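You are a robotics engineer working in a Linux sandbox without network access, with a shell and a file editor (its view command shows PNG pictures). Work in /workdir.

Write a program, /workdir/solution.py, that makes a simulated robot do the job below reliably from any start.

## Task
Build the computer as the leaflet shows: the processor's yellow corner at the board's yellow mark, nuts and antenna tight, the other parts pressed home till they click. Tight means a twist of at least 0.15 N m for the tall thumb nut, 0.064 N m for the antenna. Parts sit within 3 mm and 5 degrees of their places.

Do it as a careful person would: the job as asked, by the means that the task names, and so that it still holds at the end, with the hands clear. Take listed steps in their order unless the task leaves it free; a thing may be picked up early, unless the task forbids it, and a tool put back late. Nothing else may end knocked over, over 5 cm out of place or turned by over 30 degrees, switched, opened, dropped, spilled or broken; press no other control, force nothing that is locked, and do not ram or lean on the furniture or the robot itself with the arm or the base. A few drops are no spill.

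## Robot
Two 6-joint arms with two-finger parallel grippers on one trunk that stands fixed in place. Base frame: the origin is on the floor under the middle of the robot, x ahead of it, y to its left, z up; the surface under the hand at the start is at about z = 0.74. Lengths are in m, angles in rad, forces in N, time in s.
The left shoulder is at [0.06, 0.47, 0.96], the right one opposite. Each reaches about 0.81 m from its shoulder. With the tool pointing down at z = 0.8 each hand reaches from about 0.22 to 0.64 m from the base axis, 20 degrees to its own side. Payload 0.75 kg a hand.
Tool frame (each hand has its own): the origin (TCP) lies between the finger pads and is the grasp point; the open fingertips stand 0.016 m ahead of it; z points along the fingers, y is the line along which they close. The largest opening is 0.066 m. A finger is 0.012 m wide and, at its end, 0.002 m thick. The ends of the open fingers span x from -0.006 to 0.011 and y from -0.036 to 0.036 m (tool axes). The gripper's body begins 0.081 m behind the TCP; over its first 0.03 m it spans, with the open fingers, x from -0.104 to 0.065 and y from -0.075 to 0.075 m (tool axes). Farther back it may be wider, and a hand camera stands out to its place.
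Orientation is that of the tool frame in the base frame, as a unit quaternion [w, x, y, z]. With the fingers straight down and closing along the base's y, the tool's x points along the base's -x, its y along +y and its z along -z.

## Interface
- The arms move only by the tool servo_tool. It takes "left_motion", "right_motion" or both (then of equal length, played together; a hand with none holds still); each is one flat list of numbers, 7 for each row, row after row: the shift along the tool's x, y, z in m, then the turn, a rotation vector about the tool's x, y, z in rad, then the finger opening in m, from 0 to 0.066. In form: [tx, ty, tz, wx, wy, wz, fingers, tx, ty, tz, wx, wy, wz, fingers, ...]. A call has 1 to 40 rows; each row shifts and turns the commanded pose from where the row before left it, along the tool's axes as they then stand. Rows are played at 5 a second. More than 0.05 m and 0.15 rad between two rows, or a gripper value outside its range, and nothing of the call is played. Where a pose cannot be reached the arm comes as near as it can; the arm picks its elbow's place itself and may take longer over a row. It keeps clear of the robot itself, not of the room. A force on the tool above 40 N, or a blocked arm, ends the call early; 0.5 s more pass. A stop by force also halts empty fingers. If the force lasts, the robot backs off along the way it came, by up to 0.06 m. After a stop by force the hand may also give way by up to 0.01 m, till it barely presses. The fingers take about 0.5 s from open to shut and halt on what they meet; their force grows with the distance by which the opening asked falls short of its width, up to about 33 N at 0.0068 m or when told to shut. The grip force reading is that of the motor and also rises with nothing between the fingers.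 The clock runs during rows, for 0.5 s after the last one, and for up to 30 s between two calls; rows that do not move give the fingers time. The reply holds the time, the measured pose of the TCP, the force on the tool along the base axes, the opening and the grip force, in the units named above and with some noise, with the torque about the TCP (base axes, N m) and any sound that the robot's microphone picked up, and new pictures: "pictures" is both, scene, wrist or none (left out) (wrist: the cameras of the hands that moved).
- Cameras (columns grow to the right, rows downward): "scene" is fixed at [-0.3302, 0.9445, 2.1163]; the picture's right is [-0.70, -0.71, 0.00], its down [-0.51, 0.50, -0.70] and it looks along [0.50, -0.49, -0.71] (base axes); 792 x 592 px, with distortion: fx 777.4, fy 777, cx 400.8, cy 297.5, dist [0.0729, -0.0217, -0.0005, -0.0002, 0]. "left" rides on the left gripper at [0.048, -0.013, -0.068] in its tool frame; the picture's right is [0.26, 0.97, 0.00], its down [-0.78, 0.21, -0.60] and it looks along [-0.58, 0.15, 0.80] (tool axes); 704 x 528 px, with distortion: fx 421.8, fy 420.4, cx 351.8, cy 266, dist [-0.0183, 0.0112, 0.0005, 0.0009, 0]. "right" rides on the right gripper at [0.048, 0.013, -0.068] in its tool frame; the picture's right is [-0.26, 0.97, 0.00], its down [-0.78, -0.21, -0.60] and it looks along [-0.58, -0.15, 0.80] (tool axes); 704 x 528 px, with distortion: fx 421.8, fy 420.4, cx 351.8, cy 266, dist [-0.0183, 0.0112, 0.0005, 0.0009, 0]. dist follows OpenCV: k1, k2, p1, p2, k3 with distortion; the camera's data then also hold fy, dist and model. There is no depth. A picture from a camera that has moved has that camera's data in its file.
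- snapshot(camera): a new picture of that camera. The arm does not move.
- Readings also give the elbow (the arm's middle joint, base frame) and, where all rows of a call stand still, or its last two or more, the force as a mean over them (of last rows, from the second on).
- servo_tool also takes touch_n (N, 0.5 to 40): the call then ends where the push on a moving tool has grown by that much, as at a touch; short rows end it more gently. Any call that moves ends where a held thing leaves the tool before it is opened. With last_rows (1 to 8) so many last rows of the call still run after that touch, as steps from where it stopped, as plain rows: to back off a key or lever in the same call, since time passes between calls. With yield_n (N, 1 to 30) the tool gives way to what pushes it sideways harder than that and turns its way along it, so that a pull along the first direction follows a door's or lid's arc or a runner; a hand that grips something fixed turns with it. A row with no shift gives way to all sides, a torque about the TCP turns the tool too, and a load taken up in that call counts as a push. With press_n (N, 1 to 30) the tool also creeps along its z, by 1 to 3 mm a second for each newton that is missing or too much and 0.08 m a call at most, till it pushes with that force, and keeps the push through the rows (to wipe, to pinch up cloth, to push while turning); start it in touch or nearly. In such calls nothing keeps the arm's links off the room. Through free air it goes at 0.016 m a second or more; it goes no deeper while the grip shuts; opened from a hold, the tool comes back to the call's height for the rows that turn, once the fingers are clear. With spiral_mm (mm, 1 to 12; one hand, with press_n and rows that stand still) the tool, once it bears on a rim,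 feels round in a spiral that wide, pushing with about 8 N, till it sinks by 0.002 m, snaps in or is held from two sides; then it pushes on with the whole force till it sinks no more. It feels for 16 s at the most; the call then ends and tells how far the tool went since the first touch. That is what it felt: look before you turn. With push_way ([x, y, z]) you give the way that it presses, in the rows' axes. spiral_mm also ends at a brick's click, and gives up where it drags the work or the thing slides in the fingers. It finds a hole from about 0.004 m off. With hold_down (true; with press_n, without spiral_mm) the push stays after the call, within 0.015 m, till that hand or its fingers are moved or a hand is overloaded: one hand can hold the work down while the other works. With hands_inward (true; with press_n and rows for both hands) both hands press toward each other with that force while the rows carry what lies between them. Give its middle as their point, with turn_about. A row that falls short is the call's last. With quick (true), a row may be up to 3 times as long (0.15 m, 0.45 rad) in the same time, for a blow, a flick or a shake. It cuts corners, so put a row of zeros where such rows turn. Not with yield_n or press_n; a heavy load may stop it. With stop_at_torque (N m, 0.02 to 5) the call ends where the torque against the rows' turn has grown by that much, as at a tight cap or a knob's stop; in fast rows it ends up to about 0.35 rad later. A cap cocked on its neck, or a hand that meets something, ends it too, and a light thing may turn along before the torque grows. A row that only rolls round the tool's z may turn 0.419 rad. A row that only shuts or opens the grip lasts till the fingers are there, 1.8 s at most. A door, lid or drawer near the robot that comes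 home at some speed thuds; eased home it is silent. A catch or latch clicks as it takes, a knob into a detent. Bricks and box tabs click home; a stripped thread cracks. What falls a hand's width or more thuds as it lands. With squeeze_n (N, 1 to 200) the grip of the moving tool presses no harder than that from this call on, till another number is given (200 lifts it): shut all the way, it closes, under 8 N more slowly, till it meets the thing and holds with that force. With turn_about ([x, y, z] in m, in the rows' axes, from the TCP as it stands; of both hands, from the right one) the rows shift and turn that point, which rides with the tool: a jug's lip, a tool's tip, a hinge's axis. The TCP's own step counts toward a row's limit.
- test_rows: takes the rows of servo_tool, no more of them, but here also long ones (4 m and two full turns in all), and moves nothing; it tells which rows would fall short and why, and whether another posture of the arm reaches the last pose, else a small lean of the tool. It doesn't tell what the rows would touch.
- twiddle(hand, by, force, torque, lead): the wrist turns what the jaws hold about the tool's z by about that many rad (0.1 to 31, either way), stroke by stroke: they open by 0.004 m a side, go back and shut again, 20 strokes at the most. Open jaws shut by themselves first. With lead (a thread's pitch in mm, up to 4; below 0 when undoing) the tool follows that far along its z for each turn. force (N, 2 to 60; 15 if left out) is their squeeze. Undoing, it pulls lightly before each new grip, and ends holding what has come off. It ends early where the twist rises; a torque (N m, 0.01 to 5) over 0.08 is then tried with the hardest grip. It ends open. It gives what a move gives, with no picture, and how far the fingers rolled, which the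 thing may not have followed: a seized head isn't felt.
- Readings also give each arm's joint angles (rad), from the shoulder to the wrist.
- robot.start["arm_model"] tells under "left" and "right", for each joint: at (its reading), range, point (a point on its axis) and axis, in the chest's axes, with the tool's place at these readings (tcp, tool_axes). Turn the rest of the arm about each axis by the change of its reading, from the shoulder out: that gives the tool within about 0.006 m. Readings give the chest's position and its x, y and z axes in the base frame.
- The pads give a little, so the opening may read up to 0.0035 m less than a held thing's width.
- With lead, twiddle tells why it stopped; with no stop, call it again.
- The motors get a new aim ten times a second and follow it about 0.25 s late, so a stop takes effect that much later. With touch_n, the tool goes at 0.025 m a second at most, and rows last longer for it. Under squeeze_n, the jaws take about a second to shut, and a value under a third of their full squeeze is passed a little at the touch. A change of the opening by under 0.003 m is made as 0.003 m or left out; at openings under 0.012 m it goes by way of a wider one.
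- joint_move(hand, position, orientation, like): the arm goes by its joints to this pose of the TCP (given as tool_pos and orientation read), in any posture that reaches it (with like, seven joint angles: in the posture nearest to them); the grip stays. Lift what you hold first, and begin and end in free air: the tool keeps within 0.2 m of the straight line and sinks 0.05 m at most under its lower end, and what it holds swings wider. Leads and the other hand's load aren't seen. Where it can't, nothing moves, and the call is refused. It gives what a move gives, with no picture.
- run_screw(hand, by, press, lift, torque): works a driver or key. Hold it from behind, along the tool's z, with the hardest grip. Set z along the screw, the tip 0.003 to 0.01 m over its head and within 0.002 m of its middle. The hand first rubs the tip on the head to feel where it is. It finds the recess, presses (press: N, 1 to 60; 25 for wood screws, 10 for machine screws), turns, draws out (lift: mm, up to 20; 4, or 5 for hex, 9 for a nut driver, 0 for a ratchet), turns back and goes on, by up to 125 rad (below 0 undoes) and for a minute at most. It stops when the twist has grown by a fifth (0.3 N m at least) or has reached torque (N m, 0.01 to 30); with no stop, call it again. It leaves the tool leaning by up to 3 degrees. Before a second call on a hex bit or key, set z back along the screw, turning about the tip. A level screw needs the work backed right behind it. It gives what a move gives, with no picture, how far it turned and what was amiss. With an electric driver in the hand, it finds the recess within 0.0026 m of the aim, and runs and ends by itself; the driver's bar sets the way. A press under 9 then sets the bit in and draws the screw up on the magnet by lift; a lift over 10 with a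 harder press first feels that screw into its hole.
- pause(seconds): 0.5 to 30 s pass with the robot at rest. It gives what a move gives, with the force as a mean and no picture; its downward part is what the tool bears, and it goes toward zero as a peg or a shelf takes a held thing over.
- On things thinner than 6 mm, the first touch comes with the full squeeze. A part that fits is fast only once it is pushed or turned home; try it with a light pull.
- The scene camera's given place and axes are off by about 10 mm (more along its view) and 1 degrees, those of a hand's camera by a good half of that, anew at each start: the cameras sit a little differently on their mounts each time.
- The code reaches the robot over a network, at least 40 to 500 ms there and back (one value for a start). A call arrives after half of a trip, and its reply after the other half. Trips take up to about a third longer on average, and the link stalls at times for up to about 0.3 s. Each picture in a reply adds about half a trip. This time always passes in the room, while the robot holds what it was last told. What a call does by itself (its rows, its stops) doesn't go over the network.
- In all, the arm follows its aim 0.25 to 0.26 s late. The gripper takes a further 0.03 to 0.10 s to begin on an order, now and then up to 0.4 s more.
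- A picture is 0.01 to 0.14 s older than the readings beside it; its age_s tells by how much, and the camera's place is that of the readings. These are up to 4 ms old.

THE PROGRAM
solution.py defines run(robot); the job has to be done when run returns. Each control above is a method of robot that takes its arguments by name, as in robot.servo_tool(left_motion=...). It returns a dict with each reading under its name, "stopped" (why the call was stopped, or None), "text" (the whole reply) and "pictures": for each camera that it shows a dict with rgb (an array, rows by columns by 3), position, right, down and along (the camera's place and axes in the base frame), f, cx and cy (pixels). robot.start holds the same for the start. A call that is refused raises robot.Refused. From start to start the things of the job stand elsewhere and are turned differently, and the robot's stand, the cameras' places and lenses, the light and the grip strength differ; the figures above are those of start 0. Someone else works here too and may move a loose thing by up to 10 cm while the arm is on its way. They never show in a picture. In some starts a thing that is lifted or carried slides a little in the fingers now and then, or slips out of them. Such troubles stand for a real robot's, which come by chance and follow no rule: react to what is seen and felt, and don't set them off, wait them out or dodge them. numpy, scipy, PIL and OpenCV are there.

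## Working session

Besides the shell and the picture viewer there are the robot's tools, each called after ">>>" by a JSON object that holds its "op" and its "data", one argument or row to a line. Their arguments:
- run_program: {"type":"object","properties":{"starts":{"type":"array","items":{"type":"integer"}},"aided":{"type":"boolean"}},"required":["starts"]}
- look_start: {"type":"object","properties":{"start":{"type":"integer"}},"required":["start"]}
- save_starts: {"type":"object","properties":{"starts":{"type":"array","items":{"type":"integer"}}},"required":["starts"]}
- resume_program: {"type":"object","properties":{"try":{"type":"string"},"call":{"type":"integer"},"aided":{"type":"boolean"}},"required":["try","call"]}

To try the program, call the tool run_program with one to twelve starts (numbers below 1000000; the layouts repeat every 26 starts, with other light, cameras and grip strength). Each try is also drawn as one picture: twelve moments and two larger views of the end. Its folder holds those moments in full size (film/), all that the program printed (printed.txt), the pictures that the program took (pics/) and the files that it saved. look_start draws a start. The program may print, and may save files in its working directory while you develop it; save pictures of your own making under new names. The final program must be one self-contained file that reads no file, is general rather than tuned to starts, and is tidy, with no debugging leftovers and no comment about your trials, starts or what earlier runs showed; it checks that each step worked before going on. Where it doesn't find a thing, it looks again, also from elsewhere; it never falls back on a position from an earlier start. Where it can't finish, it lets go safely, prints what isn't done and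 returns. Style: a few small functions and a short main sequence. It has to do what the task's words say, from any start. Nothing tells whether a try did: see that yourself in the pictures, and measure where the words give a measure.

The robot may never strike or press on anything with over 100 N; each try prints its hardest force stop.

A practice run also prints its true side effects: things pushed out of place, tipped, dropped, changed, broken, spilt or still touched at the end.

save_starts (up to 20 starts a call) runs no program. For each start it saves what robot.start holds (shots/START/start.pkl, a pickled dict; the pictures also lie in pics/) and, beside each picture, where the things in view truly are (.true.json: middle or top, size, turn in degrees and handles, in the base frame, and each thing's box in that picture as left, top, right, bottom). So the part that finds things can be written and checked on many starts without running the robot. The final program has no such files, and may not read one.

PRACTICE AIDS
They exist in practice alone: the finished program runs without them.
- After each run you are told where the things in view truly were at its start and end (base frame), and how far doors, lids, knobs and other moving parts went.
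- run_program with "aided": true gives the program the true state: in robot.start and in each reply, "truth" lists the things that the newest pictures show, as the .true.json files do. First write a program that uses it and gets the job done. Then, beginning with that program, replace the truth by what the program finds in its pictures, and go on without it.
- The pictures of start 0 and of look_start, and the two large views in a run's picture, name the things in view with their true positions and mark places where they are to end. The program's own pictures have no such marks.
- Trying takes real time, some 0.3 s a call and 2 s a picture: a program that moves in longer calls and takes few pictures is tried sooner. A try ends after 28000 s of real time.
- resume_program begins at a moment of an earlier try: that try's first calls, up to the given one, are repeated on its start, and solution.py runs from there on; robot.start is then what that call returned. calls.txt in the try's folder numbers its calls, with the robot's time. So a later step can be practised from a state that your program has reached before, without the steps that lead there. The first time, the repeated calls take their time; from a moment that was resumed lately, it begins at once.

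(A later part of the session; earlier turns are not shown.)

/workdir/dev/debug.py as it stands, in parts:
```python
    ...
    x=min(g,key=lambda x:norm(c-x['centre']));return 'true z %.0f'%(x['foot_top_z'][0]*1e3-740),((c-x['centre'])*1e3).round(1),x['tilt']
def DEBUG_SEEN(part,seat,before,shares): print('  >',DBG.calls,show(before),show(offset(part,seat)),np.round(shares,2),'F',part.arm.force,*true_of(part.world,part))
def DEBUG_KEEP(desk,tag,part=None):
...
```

```bash
cd /workdir && cat src/k_fitting.py src/l_main.py; cat runs/032_start36/say.txt | cut -c1-220 | head -120
```

```text
# ---------------------------------------------------------------- putting parts in

PITCH, FRICTION = 1 * MM, 0.06


def over(part, height):
    """The tool's pose with the part that far over its seat."""
    return up(part.world.board.pose() @ part.seat, height) @ inv(part.local)


def offset(part):
    return inv(part.world.board.pose() @ part.seat) @ part.pose()


def inspect(part):
    """Looks at a part and the board with both hands' cameras; gives the part's height over its seat."""
    desk, shares, boards = part.world, [0.0], []
    before = offset(part)
    for arm in (desk.other(part.arm), part.arm):
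        if norm((arm.camera.pose() - part.pose())[:3, 3]) < 0.35:
            view = desk.view(arm)
            boards.append(desk.fit(view, desk.board))
            shares.append(desk.fit(view, part, part.doubts()[:1 if max(shares) > 0.6 else 2]))
    DEBUG_SEEN(part, part.seat, before, boards + shares[1:])
    if not any(boards):
        raise Lost(desk.board)
    if not any(shares):
        raise Failed("I have lost sight of the " + part.name)
    return offset(part)[2, 3]


def inside(part):
    """Tells whether a part that was set down has gone below the rim of its seat."""
    height, aside = inspect(part), norm(offset(part)[:2, 3])
    if part.depth > 4 * MM:
        return height < part.depth - 1.5 * MM
    return height < part.depth - 1.2 * MM or part.clicks and aside < 0.8 * MM or part.world.clicked


def enter(part, attempt):
    """Lines the held part up with its seat and lowers it in; where it lands on the rim, feels for the way in."""
    arm, foot = part.arm, part.local[:3, 3]
    arm.glide(over(part, part.depth + 0.004), 0.006)
    for height in (2.5 * MM, 1.5 * MM):
        inspect(part)
        arm.steer(over(part, part.depth + height), foot, 0.35 * MM, 0.8 * MM)
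    arm.bear(over(part, max(0, part.depth - 5 * MM)), 3, foot)
    if inside(part):
        return True
    if norm(offset(part)[:2, 3]) > 2 * MM or part is part.world.chip or not attempt and not part.clicks:
        return False
    arm.play(rest=10, press_n=9, spiral_mm=2 + attempt / 3, push_way=[float(v) for v in -arm.pose()[2, :3]])
    return inside(part)


def press(part):
    """Pushes a part down its seat, and harder and harder till it clicks; tells whether it is home."""
    arm, foot = part.arm, part.local[:3, 3]
    for _ in range(6):
        if offset(part)[2, 3] > 7 * MM:
            arm.bear(over(part, offset(part)[2, 3] - 5 * MM), 4, foot)
            inspect(part)
    for force in (5, 11, 17, 22, 27, 32) if part.clicks else [5]:
        if not part.world.clicked:
            arm.bear(over(part, 0), force, foot)
            st("press %d" % force, arm)
    return part.world.clicked if part.clicks else inspect(part) < 1.5 * MM


def regrip(part, height):
    """Opens, winds the wrist back and grips a screwed part again, round its axis."""
    arm = part.arm
    arm.bear(arm.pose())
    arm.fingers(part.width + 0.01)
    arm.roll(-2.7, rest=1)
    top = arm.world.board.pose() @ part.seat @ shift(z=height + part.height + TIP[2]) @ pointing(0)
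    arm.steer(top @ turn(Z, yaw_of(inv(top) @ arm.pose())) @ shift(-MM), TIP * Z, 0.6 * MM, MM)
    arm.fingers(0)
    if arm.gap < 0.002:
        raise Lost(part)


def tighten(arm, twist):
    """Turns on in small steps; tells whether the wrist felt more than that twist."""
    felt = [0.0]
    while len(felt) < 12 and sorted(felt + [0.0])[-2] < 1.4 * twist + FRICTION:
        reply = arm.roll(arm.q[5] + arm.lag[5] + 0.45 * twist, rest=3, touching=True)
        felt.append(-links(arm.shoulder, arm.q)[0][:3, 2] @ reply[arm.name + "_torque"])
    DEBUG_SAY("twists", np.round(felt, 2), arm.gap)
    return sorted(felt)[-2] > twist + FRICTION


def screw(part):
    """Runs a part down its thread, stroke by stroke, until the wrist feels the twist that it needs."""
    arm, height, stalled, limit = part.arm, offset(part)[2, 3], False, max(0.7 * part.twist, 0.07)
    park(arm.world.other(arm))
    hang(part, arm.world.board, spread(1, 1))
    for _ in range(20):
        regrip(part, height)
        start, reply = arm.q[5], arm.roll(2.7, 0.15 if stalled else 0.4, stop_at_torque=limit, rest=1)
        height = max(0.0, height - (arm.q[5] - start) / (2 * np.pi) * PITCH)
        DEBUG_SAY("stroke", arm.q[5] - start, height, arm.gap, true_of(arm.world, part)[:1])
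        if reply["stopped"] and stalled and arm.q[5] - start < 2 and (limit > part.twist or tighten(arm, part.twist)):
            part.put(arm.world.board, part.seat, spread(0.5, 0.5))
            return True
        stalled = bool(reply["stopped"])
    raise Failed("the " + part.name + " does not get tight")


def let_go(part):
    arm = part.arm
    arm.bear(arm.pose())
    hang(part, arm.world.board, spread(0.7, 1))
    arm.fingers(min(OPEN, part.width + 0.012))
    arm.glide(up(arm.pose(), part.shape.high[2] - part.height + 0.02))


def mount(part):
    arm, desk = part.arm, part.world
    travel(arm, over(part, part.depth + 0.025))
    watch(desk.other(arm), part, up(desk.board.pose() @ part.seat, part.depth), 3 * part.mounts)
    part.mounts += 1
    inspect(part)
    desk.clicked = False
    if not any(enter(part, attempt) and (screw if part.twist else press)(part) for attempt in range(5)):
        raise Failed("the " + part.name + " does not go in")
    part.done = part.clicks or bool(part.twist)
    let_go(part)
    if inspect(part) > 2.6 * MM and not part.done:
        raise Failed("the " + part.name + " does not lie flat")
    part.done = True


# ---------------------------------------------------------------- the job

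def fetch(part):
    bring_near(part)
    found = plan(part)
    if not found:
        raise Failed("I cannot reach the " + part.name)
    grip, part.seat = found
    DEBUG_SAY("plan", show(grip @ turn(Y, np.pi)), yaw_of(part.seat) / DEG, *[part.arm.angles(T @ grip).round(2) for T in (part.pose(), part.world.board.pose() @ part.seat)])
    part.origin = part.pose()
    pick(part, grip)
    DEBUG_KEEP(part.world, "picked", part)


def install(part):
    if not part.done:
        if part.parent is not part.arm:
            park(part.world.other(part.arm))
            fetch(part)
        mount(part)
    DEBUG_KEEP(part.world, "placed", part)


def withdraw(arm):
    """Stops pushing, opens an empty hand and lifts the hand a little."""
    arm.bear(arm.pose())
    if len(arm.family()) == 1:
        arm.fingers(min(OPEN, arm.gap + 0.014))
    arm.play(arm.rows_to([raised(arm, arm.q, min(arm.pose()[2, 3] + 0.05, 1.0))], 0.008))


def persist(desk, step, *arguments):
    """Does a step; after a mishap, gets the hands clear, looks again and starts the step anew."""
    mishap = None
    for _ in range(6):
        try:
            for arm in desk.arms if mishap else ():
                withdraw(arm)
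            if isinstance(mishap, Lost):
                find_again(mishap.thing)
            return step(*arguments)
        except Failed as error:
            DEBUG_TELL("mishap", error)
            DEBUG_KEEP(desk, "mishap")
            mishap = error
    raise mishap


def build(desk):
    for part in desk.parts:
        DEBUG_SAY("=====", part.name)
        persist(desk, install, part)
    persist(desk, put_back, desk)


def run(robot):
    desk = Desk(robot)
    survey(desk)
    DEBUG_KEEP(desk, "surveyed")
    persist(desk, draw_board, desk)
    DEBUG_KEEP(desk, "drawn")
    build(desk)
    for arm in desk.arms:
        park(arm)
   . fit 0 left left 0.31 456 u 2.4 [ 8.9  3.5  0.5 -0.3  0.1 -0.1]
   . left travel [0.3  0.46 1.02] spare 0.007 1
   . fit 4 left left 0.44 473 u 2.7 [ 6.2  2.9  8.4 -0.2  0.  -0.1]
   . fit 5 right right 0.51 446 u 3.3 [ 9.  -0.5 -8.7  0.5 -0.1 -0.2]
   . right travel [ 0.3  -0.46  1.02] spare 0.007 1
   . fit 9 right right 0.61 509 u 4.2 [-0.4  0.2 -0.5 -0.   0.2  0.3]
   . left travel [0.475 0.151 0.994] spare 0.007 1
   . fit 12 left board 0.9 900 u 2.0 [-12.8  12.5  20.3   0.4  -1.1   0.2]
   . recognise board [(np.float64(0.9), 0.5, array([0.584, 0.132]), 0)]
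   . fit 12 left board 0.9 900 u 2.0 [-12.8  12.5  20.3   0.4  -1.1   0.2]
   . left travel [0.433 0.18  0.994] spare 0.0072 1
   . fit 14 left board 0.89 900 u 2.6 [ 0.2  1.   0.8 -0.1 -0.  -0.1]
   . left travel [0.399 0.134 0.923] spare 0.007 1
   . fit 16 left board 0.59 900 u 4.8 [-2.2 -4.8 -0.5 -0.5  0.  -0.4]
   . left travel [0.481 0.146 0.949] spare 0.007 1
   . fit 18 left board 0.35 900 u 3.2 [ 2.2  1.6 -0.4  0.2 -0.1 -0.3]
   . left travel [0.359 0.349 0.994] spare 0.007 1
   . fit 20 left board 0.81 900 u 4.2 [-5.8 -3.7  2.6 -0.2 -0.2  0.3]
   . fit 20 left memory rack 0.85 851 u 3.7 [-21.7   5.7   1.    0.1   0.1  13.8]
   . fit 20 left memory rack 0.51 889 u 1.2 [ 2.5 -1.2  0.6 -0.1 -0.  -1.2]
   . fit 20 left memory rack 0.17 886 u 2.8 [ -7.9 -13.    0.7  -0.1   0.1  13.8]
   . fit 20 left memory rack 0.05 900 u 1.2 [ 4.2  8.7 -0.1 -0.   0.   4.2]
   . recognise memory rack [(np.float64(0.85), 0.58, array([0.44 , 0.388]), -15), (np.float64(0.51), 0.55, array([0.424, 0.436]), 180), (np.float64(0.17), 0.54, array([0.44 , 0.388]), -105), (np.float64(0.05), 0.51, arra
   . fit 20 left memory rack 0.85 851 u 3.7 [-21.7   5.7   1.    0.1   0.1  13.8]
   . fit 20 left cooler 0.68 210 u 1.3 [-2.7 12.   0.   0.  -0.   1.8]
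   . fit 20 left cooler 0.69 208 u 4.0 [  0.6 -11.1   0.   -0.    0.   31.6]
   . fit 20 left cooler 0.25 200 u 1.0 [ 4.   6.3 -0.   0.   0.  -3.8]
   . recognise cooler [(np.float64(0.68), 0.68, array([0.608, 0.404]), 15), (np.float64(0.69), 0.62, array([0.6  , 0.404]), 165), (np.float64(0.25), 0.59, array([0.664, 0.316]), 75)]
   . fit 20 left cooler 0.68 210 u 1.3 [-2.7 12.   0.   0.  -0.   1.8]
   . recognise fan []
   . fit 20 left processor stand 0.94 167 u 1.5 [ 1.9  3.   0.   0.  -0.  11.5]
   . fit 20 left processor stand 0.89 169 u 1.5 [ 3.  -1.9  0.  -0.  -0.  11.5]
   . fit 20 left processor stand 0.88 169 u 1.5 [-1.9 -3.   0.  -0.   0.  11.5]
   . fit 20 left processor stand 0.89 166 u 1.5 [-2.9  1.8  0.   0.   0.  11.5]
   . recognise processor stand [(np.float64(0.94), 0.75, array([0.671, 0.307]), -30), (np.float64(0.89), 0.7, array([0.671, 0.307]), 60), (np.float64(0.88), 0.7, array([0.671, 0.307]), 150), (np.float64(0.89), 0.68, arra
   . fit 20 left processor stand 0.94 167 u 1.5 [ 1.9  3.   0.   0.  -0.  11.5]
   . yellow [625.185  -5.709 -16.566 -12.46 ]
   . fit 20 left processor stand 0.94 167 u 0.1 [-0.   0.   0.   0.  -0.   0.2]
   . fit 20 left thumb nut 0.9 83 u 0.4 [-2.4 -0.6  0.   0.  -0.  -1.8]
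   . fit 20 left thumb nut 0.33 44 u 0.7 [ 5.   2.6  0.1  0.  -0.  -0.1]
   . fit 20 left thumb nut 0.32 58 u 0.3 [ 2.1  1.   0.   0.  -0.   0.1]
   . fit 20 left thumb nut 0.31 45 u 0.4 [ 3.5 -0.3  0.1  0.  -0.  -0.1]
   . recognise thumb nut [(np.float64(0.9), 0.71, array([0.5 , 0.52]), 0), (np.float64(0.33), 0.6, array([0.856, 0.636]), 0), (np.float64(0.32), 0.6, array([0.72 , 0.556]), 0), (np.float64(0.31), 0.59, array([0.84 , 0.62
   . fit 20 left thumb nut 0.9 83 u 0.4 [-2.4 -0.6  0.   0.  -0.  -1.8]
   . fit 20 left thumb nut 0.32 44 u 0.7 [ 5.2  2.8  0.1  0.  -0.  -0.1]
   . fit 20 left thumb nut 0.31 58 u 0.4 [ 2.9  1.5  0.   0.  -0.   0.1]
   . fit 20 left thumb nut 0.3 45 u 0.6 [ 4.8  0.3  0.1  0.  -0.  -0. ]
   . fit 20 left thumb nut 0.27 57 u 0.7 [ 5.   2.5  0.   0.  -0.  -0. ]
   . recognise thumb nut [(np.float64(0.32), 0.6, array([0.856, 0.636]), 0), (np.float64(0.31), 0.6, array([0.72 , 0.556]), 0), (np.float64(0.3), 0.58, array([0.84 , 0.628]), 0), (np.float64(0.27), 0.58, array([0.7  , 0.
   . left travel [0.583 0.336 0.994] spare 0.007 1
   . fit 22 left board 0.81 798 u 3.4 [ 2.2  0.2 -1.2  0.1 -0.1  0. ]
   . fit 22 left processor stand 0.93 206 u 1.9 [ 1.3 -0.6 -0.  -0.  -0.  -0.2]
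   . fit 22 left memory rack 0.0 0 u 0.0 [0. 0. 0. 0. 0. 0.]
   . fit 22 left cooler 0.56 394 u 2.8 [ 0.9 -1.4 -0.2 -0.  -0.  -0. ]
   . fit 22 left thumb nut 0.0 0 u 0.0 [0. 0. 0. 0. 0. 0.]
   . fit 22 left fan 0.84 90 u 0.8 [ 0.2  4.9 -0.1 -0.   0.   4.4]
   . fit 22 left fan 0.83 90 u 4.3 [ 4.4  2.2 -0.1  0.   0.  34.1]
   . recognise fan [(np.float64(0.84), 0.68, array([0.648, 0.524]), 15), (np.float64(0.83), 0.62, array([0.648, 0.524]), 75)]
   . fit 22 left fan 0.84 90 u 0.8 [ 0.2  4.9 -0.1 -0.   0.   4.4]
   . fit 22 left thumb nut 0.23 58 u 0.5 [-2.5 -2.9 -0.  -0.   0.  -0.1]
   . fit 22 left thumb nut 0.18 53 u 0.4 [-0.5 -3.9 -0.  -0.   0.  -0. ]
   . fit 22 left thumb nut 0.19 55 u 0.6 [-4.1 -3.  -0.1 -0.   0.  -0. ]
   . fit 22 left thumb nut 0.17 58 u 1.0 [ 5.5  6.2  0.1  0.  -0.   0.1]
   . recognise thumb nut [(np.float64(0.23), 0.65, array([0.864, 0.568]), 0), (np.float64(0.18), 0.64, array([0.88, 0.58]), 0), (np.float64(0.19), 0.64, array([0.896, 0.592]), 0), (np.float64(0.17), 0.61, array([0.852, 0
   . left travel [0.476 0.487 0.994] spare 0.007 1
   . fit 24 left board 0.11 140 u 0.1 [ 0. -0.  0. -0.  0.  0.]
   . fit 24 left processor stand 0.0 0 u 0.0 [0. 0. 0. 0. 0. 0.]
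   . fit 24 left memory rack 0.35 51 u 0.3 [ 0.2  0.1  0.   0.  -0.   0. ]
   . fit 24 left cooler 0.55 361 u 2.6 [-0.9 -1.7  0.2 -0.   0.  -0.1]
   . fit 24 left thumb nut 0.79 96 u 3.0 [-0.2 -2.  -0.2 -0.   0.1 -0.3]
   . fit 24 left fan 0.98 89 u 2.1 [-1.2 -0.1 -0.5  0.   0.1  0.1]
   . fit 24 left thumb nut 0.81 79 u 0.2 [-1.7 -0.4  0.   0.  -0.   0.3]
   . recognise thumb nut [(np.float64(0.81), 0.63, array([0.58 , 0.544]), 0)]
   . fit 24 left thumb nut 0.81 79 u 0.2 [-1.7 -0.4  0.   0.  -0.   0.3]
   . left travel [0.3  0.46 1.02] spare 0.007 1
   . right travel [ 0.439 -0.006  1.   ] spare 0.007 1
   . fit 28 right board 0.87 900 u 4.5 [ 6.1  4.1 -4.9 -0.2  1.8  0.7]
   . fit 28 right processor stand 0.89 102 u 0.7 [-0.6  0.3  0.1  0.  -0.   0.1]
   . fit 28 right memory rack 0.0 0 u 0.0 [0. 0. 0. 0. 0. 0.]
   . fit 28 right cooler 0.85 104 u 1.5 [-0.2  0.8  0.3  0.1 -0.   0.1]
   . fit 28 right thumb nut 0.0 0 u 0.0 [0. 0. 0. 0. 0. 0.]
   . fit 28 right thumb nut 0.0 0 u 0.0 [0. 0. 0. 0. 0. 0.]
   . fit 28 right fan 0.0 0 u 0.0 [0. 0. 0. 0. 0. 0.]
   . right travel [ 0.47  -0.014  0.934] spare 0.007 1
   . fit 30 right board 0.86 900 u 2.8 [ 1.6  1.8  3.1  0.6 -0.2  0.2]
   . fit 30 right processor stand 0.9 197 u 0.6 [ 0.4  0.1  0.1  0.  -0.   0. ]
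   . fit 30 right memory rack 0.98 378 u 2.3 [ 1.  -0.8 -0.5 -0.  -0.1  0.1]
   . fit 30 right cooler 0.6 221 u 2.3 [ 0.   1.1  0.3  0.  -0.   0. ]
   . fit 30 right thumb nut 0.08 33 u 0.1 [-0.1 -0.  -0.  -0.  -0.   0. ]
   . fit 30 right thumb nut 0.87 15 u 0.3 [ 0.2 -0.   0.   0.  -0.   0.2]
   . fit 30 right fan 0.85 67 u 1.1 [ 0.4  0.1  0.3  0.  -0.  -0. ]
   . right travel [0.476 0.032 0.914] spare 0.0078 1
   . fit 32 right board 0.91 900 u 2.7 [0.7 1.5 0.6 0.  0.1 0.2]
   . fit 32 right processor stand 0.85 217 u 0.6 [-0.3  0.2  0.   0.  -0.   0. ]
   . fit 32 right memory rack 0.85 372 u 0.7 [ 0.3 -0.1 -0.1 -0.  -0.   0. ]
   . fit 32 right cooler 0.84 202 u 1.7 [-0.1  1.   0.1  0.  -0.   0. ]
   . fit 32 right thumb nut 0.0 3 u 0.0 [ 0.  0. -0. -0. -0. -0.]
   . fit 32 right thumb nut 0.91 11 u 0.2 [ 0.1  0.   0.   0.  -0.   0.3]
   . fit 32 right fan 1.0 19 u 0.4 [ 0.2  0.   0.1  0.  -0.  -0. ]
   . right travel [ 0.355 -0.35   1.01 ] spare 0.007 1
   . fit 34 right board 0.84 138 u 2.4 [-4.3  0.7 -3.4 -0.   0.2 -0. ]
   . fit 34 right processor stand 0.0 0 u 0.0 [0. 0. 0. 0. 0. 0.]
   . fit 34 right memory rack 0.0 0 u 0.0 [0. 0. 0. 0. 0. 0.]
   . fit 34 right cooler 0.0 0 u 0.0 [0. 0. 0. 0. 0. 0.]
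   . fit 34 right thumb nut 0.0 0 u 0.0 [0. 0. 0. 0. 0. 0.]
   . fit 34 right thumb nut 0.0 0 u 0.0 [0. 0. 0. 0. 0. 0.]
   . fit 34 right fan 0.0 0 u 0.0 [0. 0. 0. 0. 0. 0.]
   . fit 34 right card rack 0.89 633 u 1.8 [-4.9 11.1 -0.6  0.   0.   3.3]
   . fit 34 right card rack 0.22 434 u 3.4 [ -5.7   2.9  -0.    0.    0.  -26.5]
   . fit 34 right card rack 0.24 642 u 1.9 [  9.4  -2.8   0.1  -0.    0.  -11.5]
   . fit 34 right card rack 0.13 470 u 2.4 [ 2.7 19.   0.1 -0.  -0.  -2.6]
   . recognise card rack [(np.float64(0.89), 0.62, array([ 0.624, -0.229]), 0), (np.float64(0.22), 0.57, array([ 0.656, -0.244]), -60), (np.float64(0.24), 0.56, array([ 0.656, -0.26 ]), 105), (np.float64(0.13), 0.53, arr
   . fit 34 right card rack 0.89 633 u 1.8 [-4.9 11.1 -0.6  0.   0.   3.3]
   . fit 34 right drive rack 0.18 302 u 2.3 [-14.3   0.   -0.    0.   -0.  -11.4]
   . recognise drive rack [(np.float64(0.18), 0.57, array([ 0.507, -0.184]), 30)]
   . recognise holder []
   . fit 34 right heat sink 0.83 295 u 0.4 [-0.9 -1.8 -0.   0.  -0.  -2.7]
   . fit 34 right heat sink 0.83 295 u 2.2 [-17.3  -1.5  -0.1   0.   -0.   -2.7]
   . fit 34 right heat sink 0.84 295 u 3.4 [-2.9 -3.  -0.  -0.   0.  27.2]
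   . fit 34 right heat sink 0.84 295 u 3.7 [11.4  5.  -0.  -0.  -0.  27.3]
```

```bash
cd /workdir && sed -i 's/show(offset(part,seat))/show(offset(part))/' dev/debug.py && grep -v "fit \|recognise\|travel" runs/032_start36/say.txt | cut -c1-200 | head -70; cat dev/ims.py; cat dev/say.sh; ls runs/032_start36
```

```text
   . yellow [625.185  -5.709 -16.566 -12.46 ]
== kept 42 surveyed  t 98.6
   . move holder 0.1746 [ 0.   5.1 22.7 -3.9  3.9 89.9] 0.0 [ 11.5 -48.7   0.    0.    0.   20. ]
   . at grip [ 0.4 -0.   0.7 -0.3  0.5  0.6]
shut # 54 p [308.6 -53.3 762.6] lag [-0.  5. -1.  1.  1.  5.] F [-0.8  0.5  4.5] gap 35.2
drag # 55 p [307.3 -71.8 762.4] lag [-8. -6. 19.  2. -1. -6.] F [ 5.7 14.5  5.9] gap 35.2
drag # 56 p [306.9 -97.6 762.5] lag [-7. -7. 21.  0. -7. -2.] F [ 5.4 12.8  4.6] gap 35.2
   . slid holder [ 0.4  5.5  0.7  0.  -0.  -2.5] from home [ 10.  -43.4   0.7   0.   -0.   17.5]
   . at grip [ 0.4 -0.1  0.9  0.3 -0.1  0.1]
shut # 74 p [483.3 145.2 781.1] lag [ -0. -25.   2.  -7.  -4.  13.] F [ 3.7 -2.  -3.7] gap 0.0
74 mishap the fingers have missed the board
== kept 74 mishap  t 150.8
   . at grip [ 0.5  0.2  0.3 -0.1  0.2  0.2]
shut # 90 p [483.  145.3 780.9] lag [1. 4. 0. 1. 0. 6.] F [ 1.2 -0.7  1.6] gap 0.0
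90 mishap the fingers have missed the board
== kept 90 mishap  t 171.6
   . at grip [-0.1  0.3  0.9  0.1 -0.   0. ]
shut # 110 p [484.1 144.5 781.1] lag [ 0.  4. -1.  1.  1.  0.] F [-4.1  1.5  2.2] gap 0.0
110 mishap the fingers have missed the board
== kept 110 mishap  t 197.9
   . at grip [ 1.6 -0.9  1.1 -0.1  0.3 -0.1]
shut # 128 p [481.6 145.6 780.8] lag [ 0.  5.  0.  3. -6.  5.] F [-10.1   5.5   3.5] gap 0.0
128 mishap the fingers have missed the board
== kept 128 mishap  t 222.1
   . at grip [-0.8  0.2  0.2  0.5 -0.  -0.1]
shut # 147 p [483.5 144.3 782.1] lag [ 1.  4. -1. -0. -0.  3.] F [-3.7  1.   1.8] gap 0.0
147 mishap the fingers have missed the board
== kept 147 mishap  t 248.0
   . at grip [ 1.4  0.   0.6 -0.1  0.  -0.2]
shut # 168 p [482.5 146.3 780.6] lag [-1.  4.  0. -1. -6.  3.] F [-9.9  5.4  3. ] gap 0.0
168 mishap the fingers have missed the board
== kept 168 mishap  t 276.6
Traceback (most recent call last):
  File "solution.py", line 1619, in run
    _run(robot)
    ~~~~^^^^^^^
  File "solution.py", line 1607, in run
    persist(desk, draw_board, desk)
    ~~~~~~~^^^^^^^^^^^^^^^^^^^^^^^^
  File "solution.py", line 1593, in persist
    raise mishap
  File "solution.py", line 1588, in persist
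    return step(*arguments)
  File "solution.py", line 1393, in draw_board
    slide(board, board, goal, pinch((-0.09, -0.021, (PCB + 1.5) * MM), -np.pi / 2, 0.5), 0.009)
    ~~~~~^^^^^^^^^^^^^^^^^^^^^^^^^^^^^^^^^^^^^^^^^^^^^^^^^^^^^^^^^^^^^^^^^^^^^^^^^^^^^^^^^^^^^^
  File "solution.py", line 1318, in slide
    shut_on(handle, width, 6 * MM)
    ~~~~~~~^^^^^^^^^^^^^^^^^^^^^^^
  File "solution.py", line 1276, in shut_on
    raise Failed("the fingers have missed the " + thing.name)
<run_path>.Failed: the fingers have missed the board

^^^^^^^^^^^^^^^^^^^^^^^^^^^^
  File "solution.py", line 1318, in slide
    shut_on(handle, width, 6 * MM)
    ~~~~~~~^^^^^^^^^^^^^^^^^^^^^^^
  File "solution.py", line 1276, in shut_on
    raise Failed("the fingers have missed the " + thing.name)
<run_path>.Failed: the fingers have missed the board

calls 168 pictures 31 clock 276.6 cpu 27
"ims.py run n1 n2 ... : tiles the last fit overlay of each call"
import sys,glob,cv2,numpy as np
d=glob.glob(f'/workdir/runs/{int(sys.argv[1]):03d}*')[0];ims=[]
for a in sys.argv[2:]:
    n,*w=a.split(':');f=sorted(glob.glob(f'{d}/f{int(n):04d}_*{w[0] if w else ""}*.jpg'));ims.append(cv2.imread(f[-1]))
c=min(len(ims),2 if len(ims)==4 else 3);H=max(i.shape[0] for i in ims);W=max(i.shape[1] for i in ims);S=np.zeros((H*((len(ims)+c-1)//c),W*c,3),np.uint8)
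for k,i in enumerate(ims): S[k//c*H:k//c*H+i.shape[0],k%c*W:k%c*W+i.shape[1]]=i
cv2.imwrite('/workdir/dev/s.png',S if c<3 else cv2.resize(S,None,fx=.85,fy=.85,interpolation=cv2.INTER_AREA))
grep -v " fit \|travel\|watch\|kept\|recognise\|stroke\|^drag\|^press\|^shut\|at grip\|stop_at_torque" /workdir/runs/$1*/say.txt | cut -c1-${2:-180}
calls.txt
f0000_001_left.jpg
f0004_002_left.jpg
f0005_003_right.jpg
f0009_004_right.jpg
f0012_005_board.jpg
f0012_006_board.jpg
f0014_007_board.jpg
f0016_008_board.jpg
f0018_009_board.jpg
f0020_010_board.jpg
f0020_011_memory_rack.jpg
f0020_012_memory_rack.jpg
f0020_013_memory_rack.jpg
f0020_014_memory_rack.jpg
f0020_015_memory_rack.jpg
f0020_016_cooler.jpg
f0020_017_cooler.jpg
f0020_018_cooler.jpg
f0020_019_cooler.jpg
f0020_020_processor_stand.jpg
f0020_021_processor_stand.jpg
f0020_022_processor_stand.jpg
f0020_023_processor_stand.jpg
f0020_024_processor_stand.jpg
f0020_025_processor_stand.jpg
f0020_026_thumb_nut.jpg
f0020_027_thumb_nut.jpg
f0020_028_thumb_nut.jpg
f0020_029_thumb_nut.jpg
f0020_030_thumb_nut.jpg
f0020_031_thumb_nut.jpg
f0020_032_thumb_nut.jpg
f0020_033_thumb_nut.jpg
f0020_034_thumb_nut.jpg
f0022_035_board.jpg
f0022_036_processor_stand.jpg
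f0022_037_memory_rack.jpg
f0022_038_cooler.jpg
f0022_039_thumb_nut.jpg
f0022_040_fan.jpg
f0022_041_fan.jpg
f0022_042_fan.jpg
f0022_043_thumb_nut.jpg
f0022_044_thumb_nut.jpg
f0022_045_thumb_nut.jpg
f0022_046_thumb_nut.jpg
f0024_047_board.jpg
f0024_048_processor_stand.jpg
f0024_049_memory_rack.jpg
f0024_050_cooler.jpg
f0024_051_thumb_nut.jpg
f0024_052_fan.jpg
f0024_053_thumb_nut.jpg
f0024_054_thumb_nut.jpg
f0028_055_board.jpg
f0028_056_processor_stand.jpg
f0028_057_memory_rack.jpg
f0028_058_cooler.jpg
f0028_059_thumb_nut.jpg
f0028_060_thumb_nut.jpg
f0028_061_fan.jpg
f0030_062_board.jpg
f0030_063_processor_stand.jpg
f0030_064_memory_rack.jpg
f0030_065_cooler.jpg
f0030_066_thumb_nut.jpg
f0030_067_thumb_nut.jpg
f0030_068_fan.jpg
f0032_069_board.jpg
f0032_070_processor_stand.jpg
f0032_071_memory_rack.jpg
f0032_072_cooler.jpg
f0032_073_thumb_nut.jpg
f0032_074_thumb_nut.jpg
f0032_075_fan.jpg
f0034_076_board.jpg
f0034_077_processor_stand.jpg
f0034_078_memory_rack.jpg
f0034_079_cooler.jpg
f0034_080_thumb_nut.jpg
f0034_081_thumb_nut.jpg
f0034_082_fan.jpg
f0034_083_card_rack.jpg
f0034_084_card_rack.jpg
f0034_085_card_rack.jpg
f0034_086_card_rack.jpg
f0034_087_card_rack.jpg
f0034_088_drive_rack.jpg
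f0034_089_heat_sink.jpg
f0034_090_heat_sink.jpg
f0034_091_heat_sink.jpg
f0034_092_heat_sink.jpg
f0034_093_heat_sink.jpg
f0036_094_board.jpg
f0036_095_processor_stand.jpg
f0036_096_memory_rack.jpg
f0036_097_card_rack.jpg
f0036_098_cooler.jpg
f0036_099_thumb_nut.jpg
f0036_100_thumb_nut.jpg
f0036_101_fan.jpg
f0036_102_heat_sink.jpg
f0038_103_board.jpg
f0038_104_processor_stand.jpg
f0038_105_memory_rack.jpg
f0038_106_card_rack.jpg
f0038_107_cooler.jpg
f0038_108_thumb_nut.jpg
f0038_109_thumb_nut.jpg
f0038_110_fan.jpg
f0038_111_heat_sink.jpg
f0038_112_holder.jpg
f0038_113_holder.jpg
f0038_114_holder.jpg
f0038_115_holder.jpg
f0040_116_board.jpg
f0040_117_processor_stand.jpg
f0040_118_memory_rack.jpg
f0040_119_card_rack.jpg
f0040_120_cooler.jpg
f0040_121_thumb_nut.jpg
f0040_122_thumb_nut.jpg
f0040_123_fan.jpg
f0040_124_heat_sink.jpg
f0040_125_drive_rack.jpg
f0040_126_drive_rack.jpg
f0040_127_drive_rack.jpg
f0040_128_drive_rack.jpg
f0040_129_drive_rack.jpg
f0040_130_holder.jpg
f0040_131_holder.jpg
f0040_132_holder.jpg
f0040_133_holder.jpg
f0040_134_holder.jpg
f0044_135_holder.jpg
f0044_136_holder.jpg
f0046_137_holder.jpg
f0060_138_holder.jpg
f0064_139_board.jpg
f0064_140_board.jpg
f0066_141_board.jpg
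f0082_142_board.jpg
f0084_143_board.jpg
f0098_144_board.jpg
f0100_145_board.jpg
f0118_146_board.jpg
f0120_147_board.jpg
f0136_148_board.jpg
f0138_149_board.jpg
f0155_150_board.jpg
f0157_151_board.jpg
film
film.png
k110.pkl
k128.pkl
k147.pkl
k168.pkl
k42.pkl
k74.pkl
k90.pkl
log.pkl
pics
printed.txt
say.txt
solution.py
```

```bash
cd /workdir && cat src/a_geometry.py src/b_solids.py src/c_parts.py
```

```text
"""Builds the toy computer of the leaflet with two soft arms and their hand cameras.

Every part, the board and the fingers are known as 3D shapes. Fitting their edges to the hand
camera's pictures tells where a part stands, how it sits in the fingers and where its seat is.
"""
import copy
import itertools

import cv2
import numpy as np
from scipy.spatial.transform import Rotation

MM, DEG = 1e-3, np.pi / 180
TABLE_Z = 0.74
X, Y, Z = np.eye(3)
norm = np.linalg.norm


# ---------------------------------------------------------------- poses

def rot(vector):
    return cv2.Rodrigues(np.asarray(vector, float))[0]


def rotvec(R):
    return Rotation.from_matrix(R[:3, :3]).as_rotvec()


def pose(R=np.eye(3), p=(0, 0, 0)):
    T = np.eye(4)
    T[:3, :3], T[:3, 3] = R, p
    return T


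def shift(x=0.0, y=0.0, z=0.0):
    return pose(p=(x, y, z))


def turn(axis, angle):
    return pose(rot(axis * angle))


def inv(T):
    return pose(T[:3, :3].T, -T[:3, :3].T @ T[:3, 3])


def apply(T, points):
    return np.asarray(points) @ T[:3, :3].T + T[:3, 3]


def twist_of(T):
    return np.r_[T[:3, 3], rotvec(T)]


def moved(T, twist):
    """T shifted and turned along its own axes."""
    return T @ pose(rot(twist[3:]), twist[:3])


def adjoint(T):
    """Maps a small twist in T's own axes to the same motion in the axes that T is given in."""
    R, p = T[:3, :3], T[:3, 3]
    return np.block([[R, np.cross(p, R.T).T], [np.zeros((3, 3)), R]])


def yaw_of(T):
    return np.arctan2(T[1, 0] - T[0, 1], T[0, 0] + T[1, 1])


def on_table(x, y, yaw, z=0.0):
    return shift(x, y, TABLE_Z + z) @ turn(Z, yaw)


def wrap(angle, period=2 * np.pi):
    return (angle + period / 2) % period - period / 2


def spread(mm, degrees):
    """Standard deviations of a twist, one column for each of its six ways."""
    return np.diag(np.r_[np.ones(3) * mm * MM, np.ones(3) * degrees * DEG])


# ---------------------------------------------------------------- shapes

class Solid:
    """A convex piece between two rings of corners (mm), with a colour."""

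    def __init__(self, lower, upper, colour, sharp=True):
        lower, upper = np.array(lower, float) * MM, np.array(upper, float) * MM
        n = len(lower)
        ring, after = np.arange(n), (np.arange(n) + 1) % n
        self.corners, self.colour, self.sharp = np.r_[lower, upper], np.array(colour, float), sharp
        sides = np.cross(upper[after] - lower, upper - lower[after])
        caps = [np.cross(c - c[0], c[after] - c[0]).sum(0) for c in (lower, upper)]
        normals = np.r_[sides, caps]
        middles = np.r_[(lower + upper + lower[after] + upper[after]) / 4, [lower.mean(0), upper.mean(0)]]
        normals *= np.sign(np.sum(normals * (middles - self.corners.mean(0)), 1))[:, None]
        self.normals = normals / norm(normals, axis=1)[:, None]
        self.offsets = np.sum(self.normals * middles, 1)
        self.edges = self.corners[np.r_[np.c_[ring, after], np.c_[ring, after] + n, np.c_[after, after + n]]]
        self.edge_faces = np.r_[np.c_[ring, ring * 0 + n], np.c_[ring, ring * 0 + n + 1], np.c_[ring, after]]

    def placed(self, T):
        twin = copy.copy(self)
        twin.corners, twin.edges, twin.normals = apply(T, self.corners), apply(T, self.edges), self.normals @ T[:3, :3].T
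        twin.offsets = self.offsets + twin.normals @ T[:3, 3]
        return twin


def prism(outline, z, colour, taper=1.0, sharp=True):
    outline = np.array(outline, float)
    top = outline.mean(0) + (outline - outline.mean(0)) * taper
    return Solid([(*p, z[0]) for p in outline], [(*p, z[1]) for p in top], colour, sharp)


def box(x, y, z, colour, sharp=True):
    """Each extent is a pair (from, to), or a half size about zero."""
    x, y = [(-e, e) if np.isscalar(e) else e for e in (x, y)]
    return prism([(x[0], y[0]), (x[1], y[0]), (x[1], y[1]), (x[0], y[1])], z, colour, sharp=sharp)


def post(x, y, radius, z, colour, taper=1.0, sides=20, sharp=True):
    a = np.arange(sides) * 2 * np.pi / sides
    return prism(np.c_[x + radius * np.cos(a), y + radius * np.sin(a)], z, colour, taper, sharp)


def frame(x, y, inner, outer, z, colour, floor=None):
    """Four walls round a pocket, whose bottom may have a colour of its own."""
    (a, b), (c, d) = inner, outer
    pieces = [((-c, -a), (-d, d)), ((a, c), (-d, d)), ((-a, a), (-d, -b)), ((-a, a), (b, d))]
    walls = [box(np.add(u, x), np.add(v, y), z, colour) for u, v in pieces]
    return walls + ([box((x - a, x + a), (y - b, y + b), (z[0], z[1] - 2.5), floor, False)] if floor else [])


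def pierced(x, radius, half, z, colour, sides=16):
    """A plate with a round hole in its middle."""
    a = np.arange(sides + 1) * 2 * np.pi / sides
    rays = np.c_[np.cos(a), np.sin(a)]
    inner, outer = rays * radius + (x, 0), rays / np.abs(rays).max(1)[:, None] * half + (x, 0)
    return [prism([inner[k], outer[k], outer[k + 1], inner[k + 1]], z, colour) for k in range(sides)]


class Shape:
    """Solids that move together."""

    def __init__(self, solids):
        self.solids = solids
        self.first_face = first = np.cumsum([0] + [len(s.normals) for s in solids])[:-1]
        self.corners = np.concatenate([s.corners for s in solids])
        self.first_corner = np.cumsum([0] + [len(s.corners) for s in solids])[:-1]
        self.normals = np.concatenate([s.normals for s in solids])
        self.offsets = np.concatenate([s.offsets for s in solids])
        self.edges = np.concatenate([s.edges for s in solids])
        self.edge_faces = np.concatenate([s.edge_faces + k for s, k in zip(solids, first)])
        self.sharp = np.concatenate([[s.sharp] * len(s.edges) for s in solids])
        a, b = self.normals[self.edge_faces.T]
        self.smooth = np.sum(a * b, 1) > 0.8
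        self.low, self.high = self.corners.min(0), self.corners.max(0)


    def distance(self, points):
        """How far points lie outside the shape, at least."""
        beyond = points @ self.normals.T - self.offsets
        return np.maximum.reduceat(beyond, self.first_face, 1).min(1)


# ---------------------------------------------------------------- the kit (mm; x away from the robot, y left)

TABLE, GREEN, GOLD, CREAM = (160, 192, 218), (50, 112, 76), (182, 155, 65), (235, 238, 225)
RED, WHITE, GREY, BLUE = (160, 58, 52), (215, 222, 222), (175, 190, 197), (53, 102, 175)
YELLOW, TRAY, CAGE, STEEL = (215, 190, 68), (78, 82, 88), (140, 150, 160), (195, 198, 200)
BLACK, BRASS, COPPER, ORANGE = (50, 53, 58), (115, 95, 35), (120, 72, 45), (185, 108, 55)
TEAL, PURPLE, SHROUD, DARK = (50, 145, 157), (112, 70, 175), (75, 82, 93), (22, 24, 26)
ALLOY = (160, 163, 163)
DECK, PCB, STUD = 10.5, 20.0, 46.0


def tint(colour, factor):
    return tuple(np.multiply(colour, factor))


def slot(x, y, inner, outer, colour):
    return frame(x, y, inner, outer, (PCB, PCB + 6.8), colour, tint(colour, 0.5))


def board():
    solids = [box((-169.4, 79.2), (-181.4, 117.2), (3, DECK), TRAY), box((-162.6, 72.4), (-118.3, 109.6), (PCB - 0.3, PCB), GREEN),
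              *frame(0, 0, (21, 21), (25, 25), (PCB, 25.5), CREAM), box(21, 21, (PCB, 22.6), tint(CREAM, 0.85)),
              box(18, 18, (22.6, 22.7), GOLD), prism([(-18.7, 35.2), (-35.2, 35.2), (-35.2, 18.7)], (PCB, PCB + 0.1), YELLOW),
              *slot(-90, 20, (2.6, 45.1), (4.55, 48.4), GREY), *slot(-150, 35, (2.6, 17.6), (4.55, 20.9), BLUE),
              *frame(-122, -96.1, (31.5, 11.7), (35, 13.9), (PCB, 22.5), BLACK),
              *frame(-80.1, -155, (2.8, 6.5), (7.9, 12), (DECK, 22.5), STEEL, DARK),
              post(-140.1, -155, 5.85, (DECK, 20.6), BRASS, sides=6), post(-140.1, -155, 2.85, (20.6, 27.8), BRASS)]
    for s in (-1, 1):
        solids += slot(-2.1, 58 * s, (66, 2.55), (69.3, 4.55), WHITE) + slot(-2.1, 81 * s, (66, 2.55), (69.3, 4.55), RED)
        solids += [post(STUD * s, 0, 4.95, (PCB, 28), tint(GREEN, 0.8)), post(STUD * s, 0, 4.95, (28, 28.1), STEEL),
                   post(STUD * s, 0, 3, (28.1, 42), STEEL)]
        solids += frame(19.9, -151.4 + 15.5 * s, (35.6, 4.6), (41.9, 12), (DECK, 32.7), CAGE, DARK)
    return solids + [box((-22, 61.8), (-155, -147.8), (DECK, 32.7), CAGE)]


def processor():
    return [box(18, 18, (0, 1.5), GOLD, False), box(20, 20, (1.5, 2.75), GREEN), box(16.6, 16.6, (2.75, 5.4), GREEN, False),
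            box(16.6, 16.6, (5.4, 5.5), ALLOY), prism([(-14.9, 14.9), (-4.6, 14.9), (-14.9, 4.6)], (6, 6.05), YELLOW)]


def pedestal():
    return [box(25, 25, (0, 3.8), TRAY), box(12, 12, (3.8, 16), tint(TRAY, 0.7), False)]


def cooler():
    solids = [box(28, 28, (0, 5.2), COPPER), box(26, 26, (5.2, 5.7), tint(COPPER, 0.5), False)]
    solids += [box(28, (y - 0.75, y + 0.75), (5.2, 28), ALLOY, abs(y) > 22) for y in np.linspace(-27.25, 27.25, 15)]
    for s in (-1, 1):
        solids += pierced(STUD * s, 3.9, (10, 11), (0, 3), ALLOY) + [box((28 * s, 36 * s), 11, (0, 3), ALLOY)]
    return solids


def nut():
    return [post(0, 0, 5.95, (0, 29.3), BLACK), post(0, 0, 10.45, (29.3, 39.1), BLACK), post(0, 0, 10.45, (39.1, 40), BLACK, 0.91),
            post(0, 0, 3.2, (40, 40.05), DARK)]


def fan():
    return [box(28, 28, (0, 15.5), BLACK), post(0, 0, 23, (15.5, 16), ORANGE, sharp=False)]


def memory(colour):
    labels = [box((5 * s, 55 * s), 3.6, (20.3, 27.2), BLACK) for s in (-1, 1)]
    return [box(64.5, 0.8, (0, 6), GOLD), box(66.2, 3.45, (6, 36), colour)] + labels


def drive():
    return [box(35, 4, (0, 100), TEAL)]


def flash():
    plug = F(12.5)
    return [box(2.25, 6, (0, plug), STEEL), box(4.2, 9.2, (plug, 52), YELLOW)]


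def antenna():
    collar, knee, rod = 12.3, 53, 6.7
    return [post(0, 0, 7.3, (0, collar), BRASS), post(0, 0, rod, (collar, knee), BLACK),
            post(0, 0, rod, (knee, 93), BLACK, 0.6)]


def heat_sink():
    base, fin = 6, 1.05
    fins = [box(31, (y - fin, y + fin), (base, 16), PURPLE) for y in np.linspace(fin - 11, 11 - fin, 5)]
    return fins + [box(31, 11, (0, base), PURPLE), box(30, 10, (base, 14), tint(PURPLE, 0.4), False)]


def graphics_card():
    fans = [post(0, 0, 29, (0, 0.05), DARK, sides=28).placed(shift(-0.0258, 0.038 * s, 0.0395) @ turn(Y, -np.pi / 2)) for s in (-1, 1)]
    return fans + [box(0.8, 44, (0, 7), GOLD), box(0.9, 80, (7, 75), tint(GREEN, 0.5)), box((-25.8, -1), 78.8, (9.3, 71.3), SHROUD)]


def sound_card():
    return [box(0.8, 17, (0, 7), GOLD), box(1.1, 50, (7, 55.7), BLUE), box(3.7, 34.5, (15, 47.3), BLUE)]


def rack(x, y, height):
    return [box(x, y, (0, height), TRAY)]


def memory_rack():
    return rack(75, 75, 20)


def drive_rack():
    return rack(43, 50, 22)


def holder():
    return rack(18, 55, 15)


def card_rack():
    return rack(55, 90, 26)


def hand(gap):
    """Fingers, rail, cameras and wrist in the tool frame."""
    def strut(tip, knee, y, z):
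        rings = ((tip, (0, 1.8), 17.6), (knee, y, z))
        return [[(x[0], y[0], z), (x[0], y[1], z), (x[1], y[1], z), (x[1], y[0], z)] for x, y, z in rings]

    pieces = [(*strut((8.5, 2), (19.55, 9.95), (4.9, 27), -39), True), (*strut((-1.3, 3), (-25, -9.3), (6.4, 23.5), -48), True)]
    for knuckle in ([(19, -36.5), (25, -45), (27.5, -51), (27, -57), (21, -60), (10, -42)],
                    [(-22, -40), (-30, -51), (-30, -57), (-21, -60), (-8, -46)], [(-21, -58), (21, -58), (21, -82), (-21, -82)]):
        pieces.append(([(x, 5, z) for x, z in knuckle], [(x, 25, z) for x, z in knuckle], False))
    fingers = [Solid(*(np.array([a, b]) + (0, gap / MM / 2, 0)) * (1, s, 1), DARK, sharp) for a, b, sharp in pieces for s in (-1, 1)]
    body = [((-30, 24), 75, (-115, -81)), ((-104, -30), 25, (-160, -96)), ((-35, 35), 35, (-215, -115)), ((24, 62), 25, (-100, -86))]
    return fingers + [box(*extents, DARK, False) for extents in body]
```

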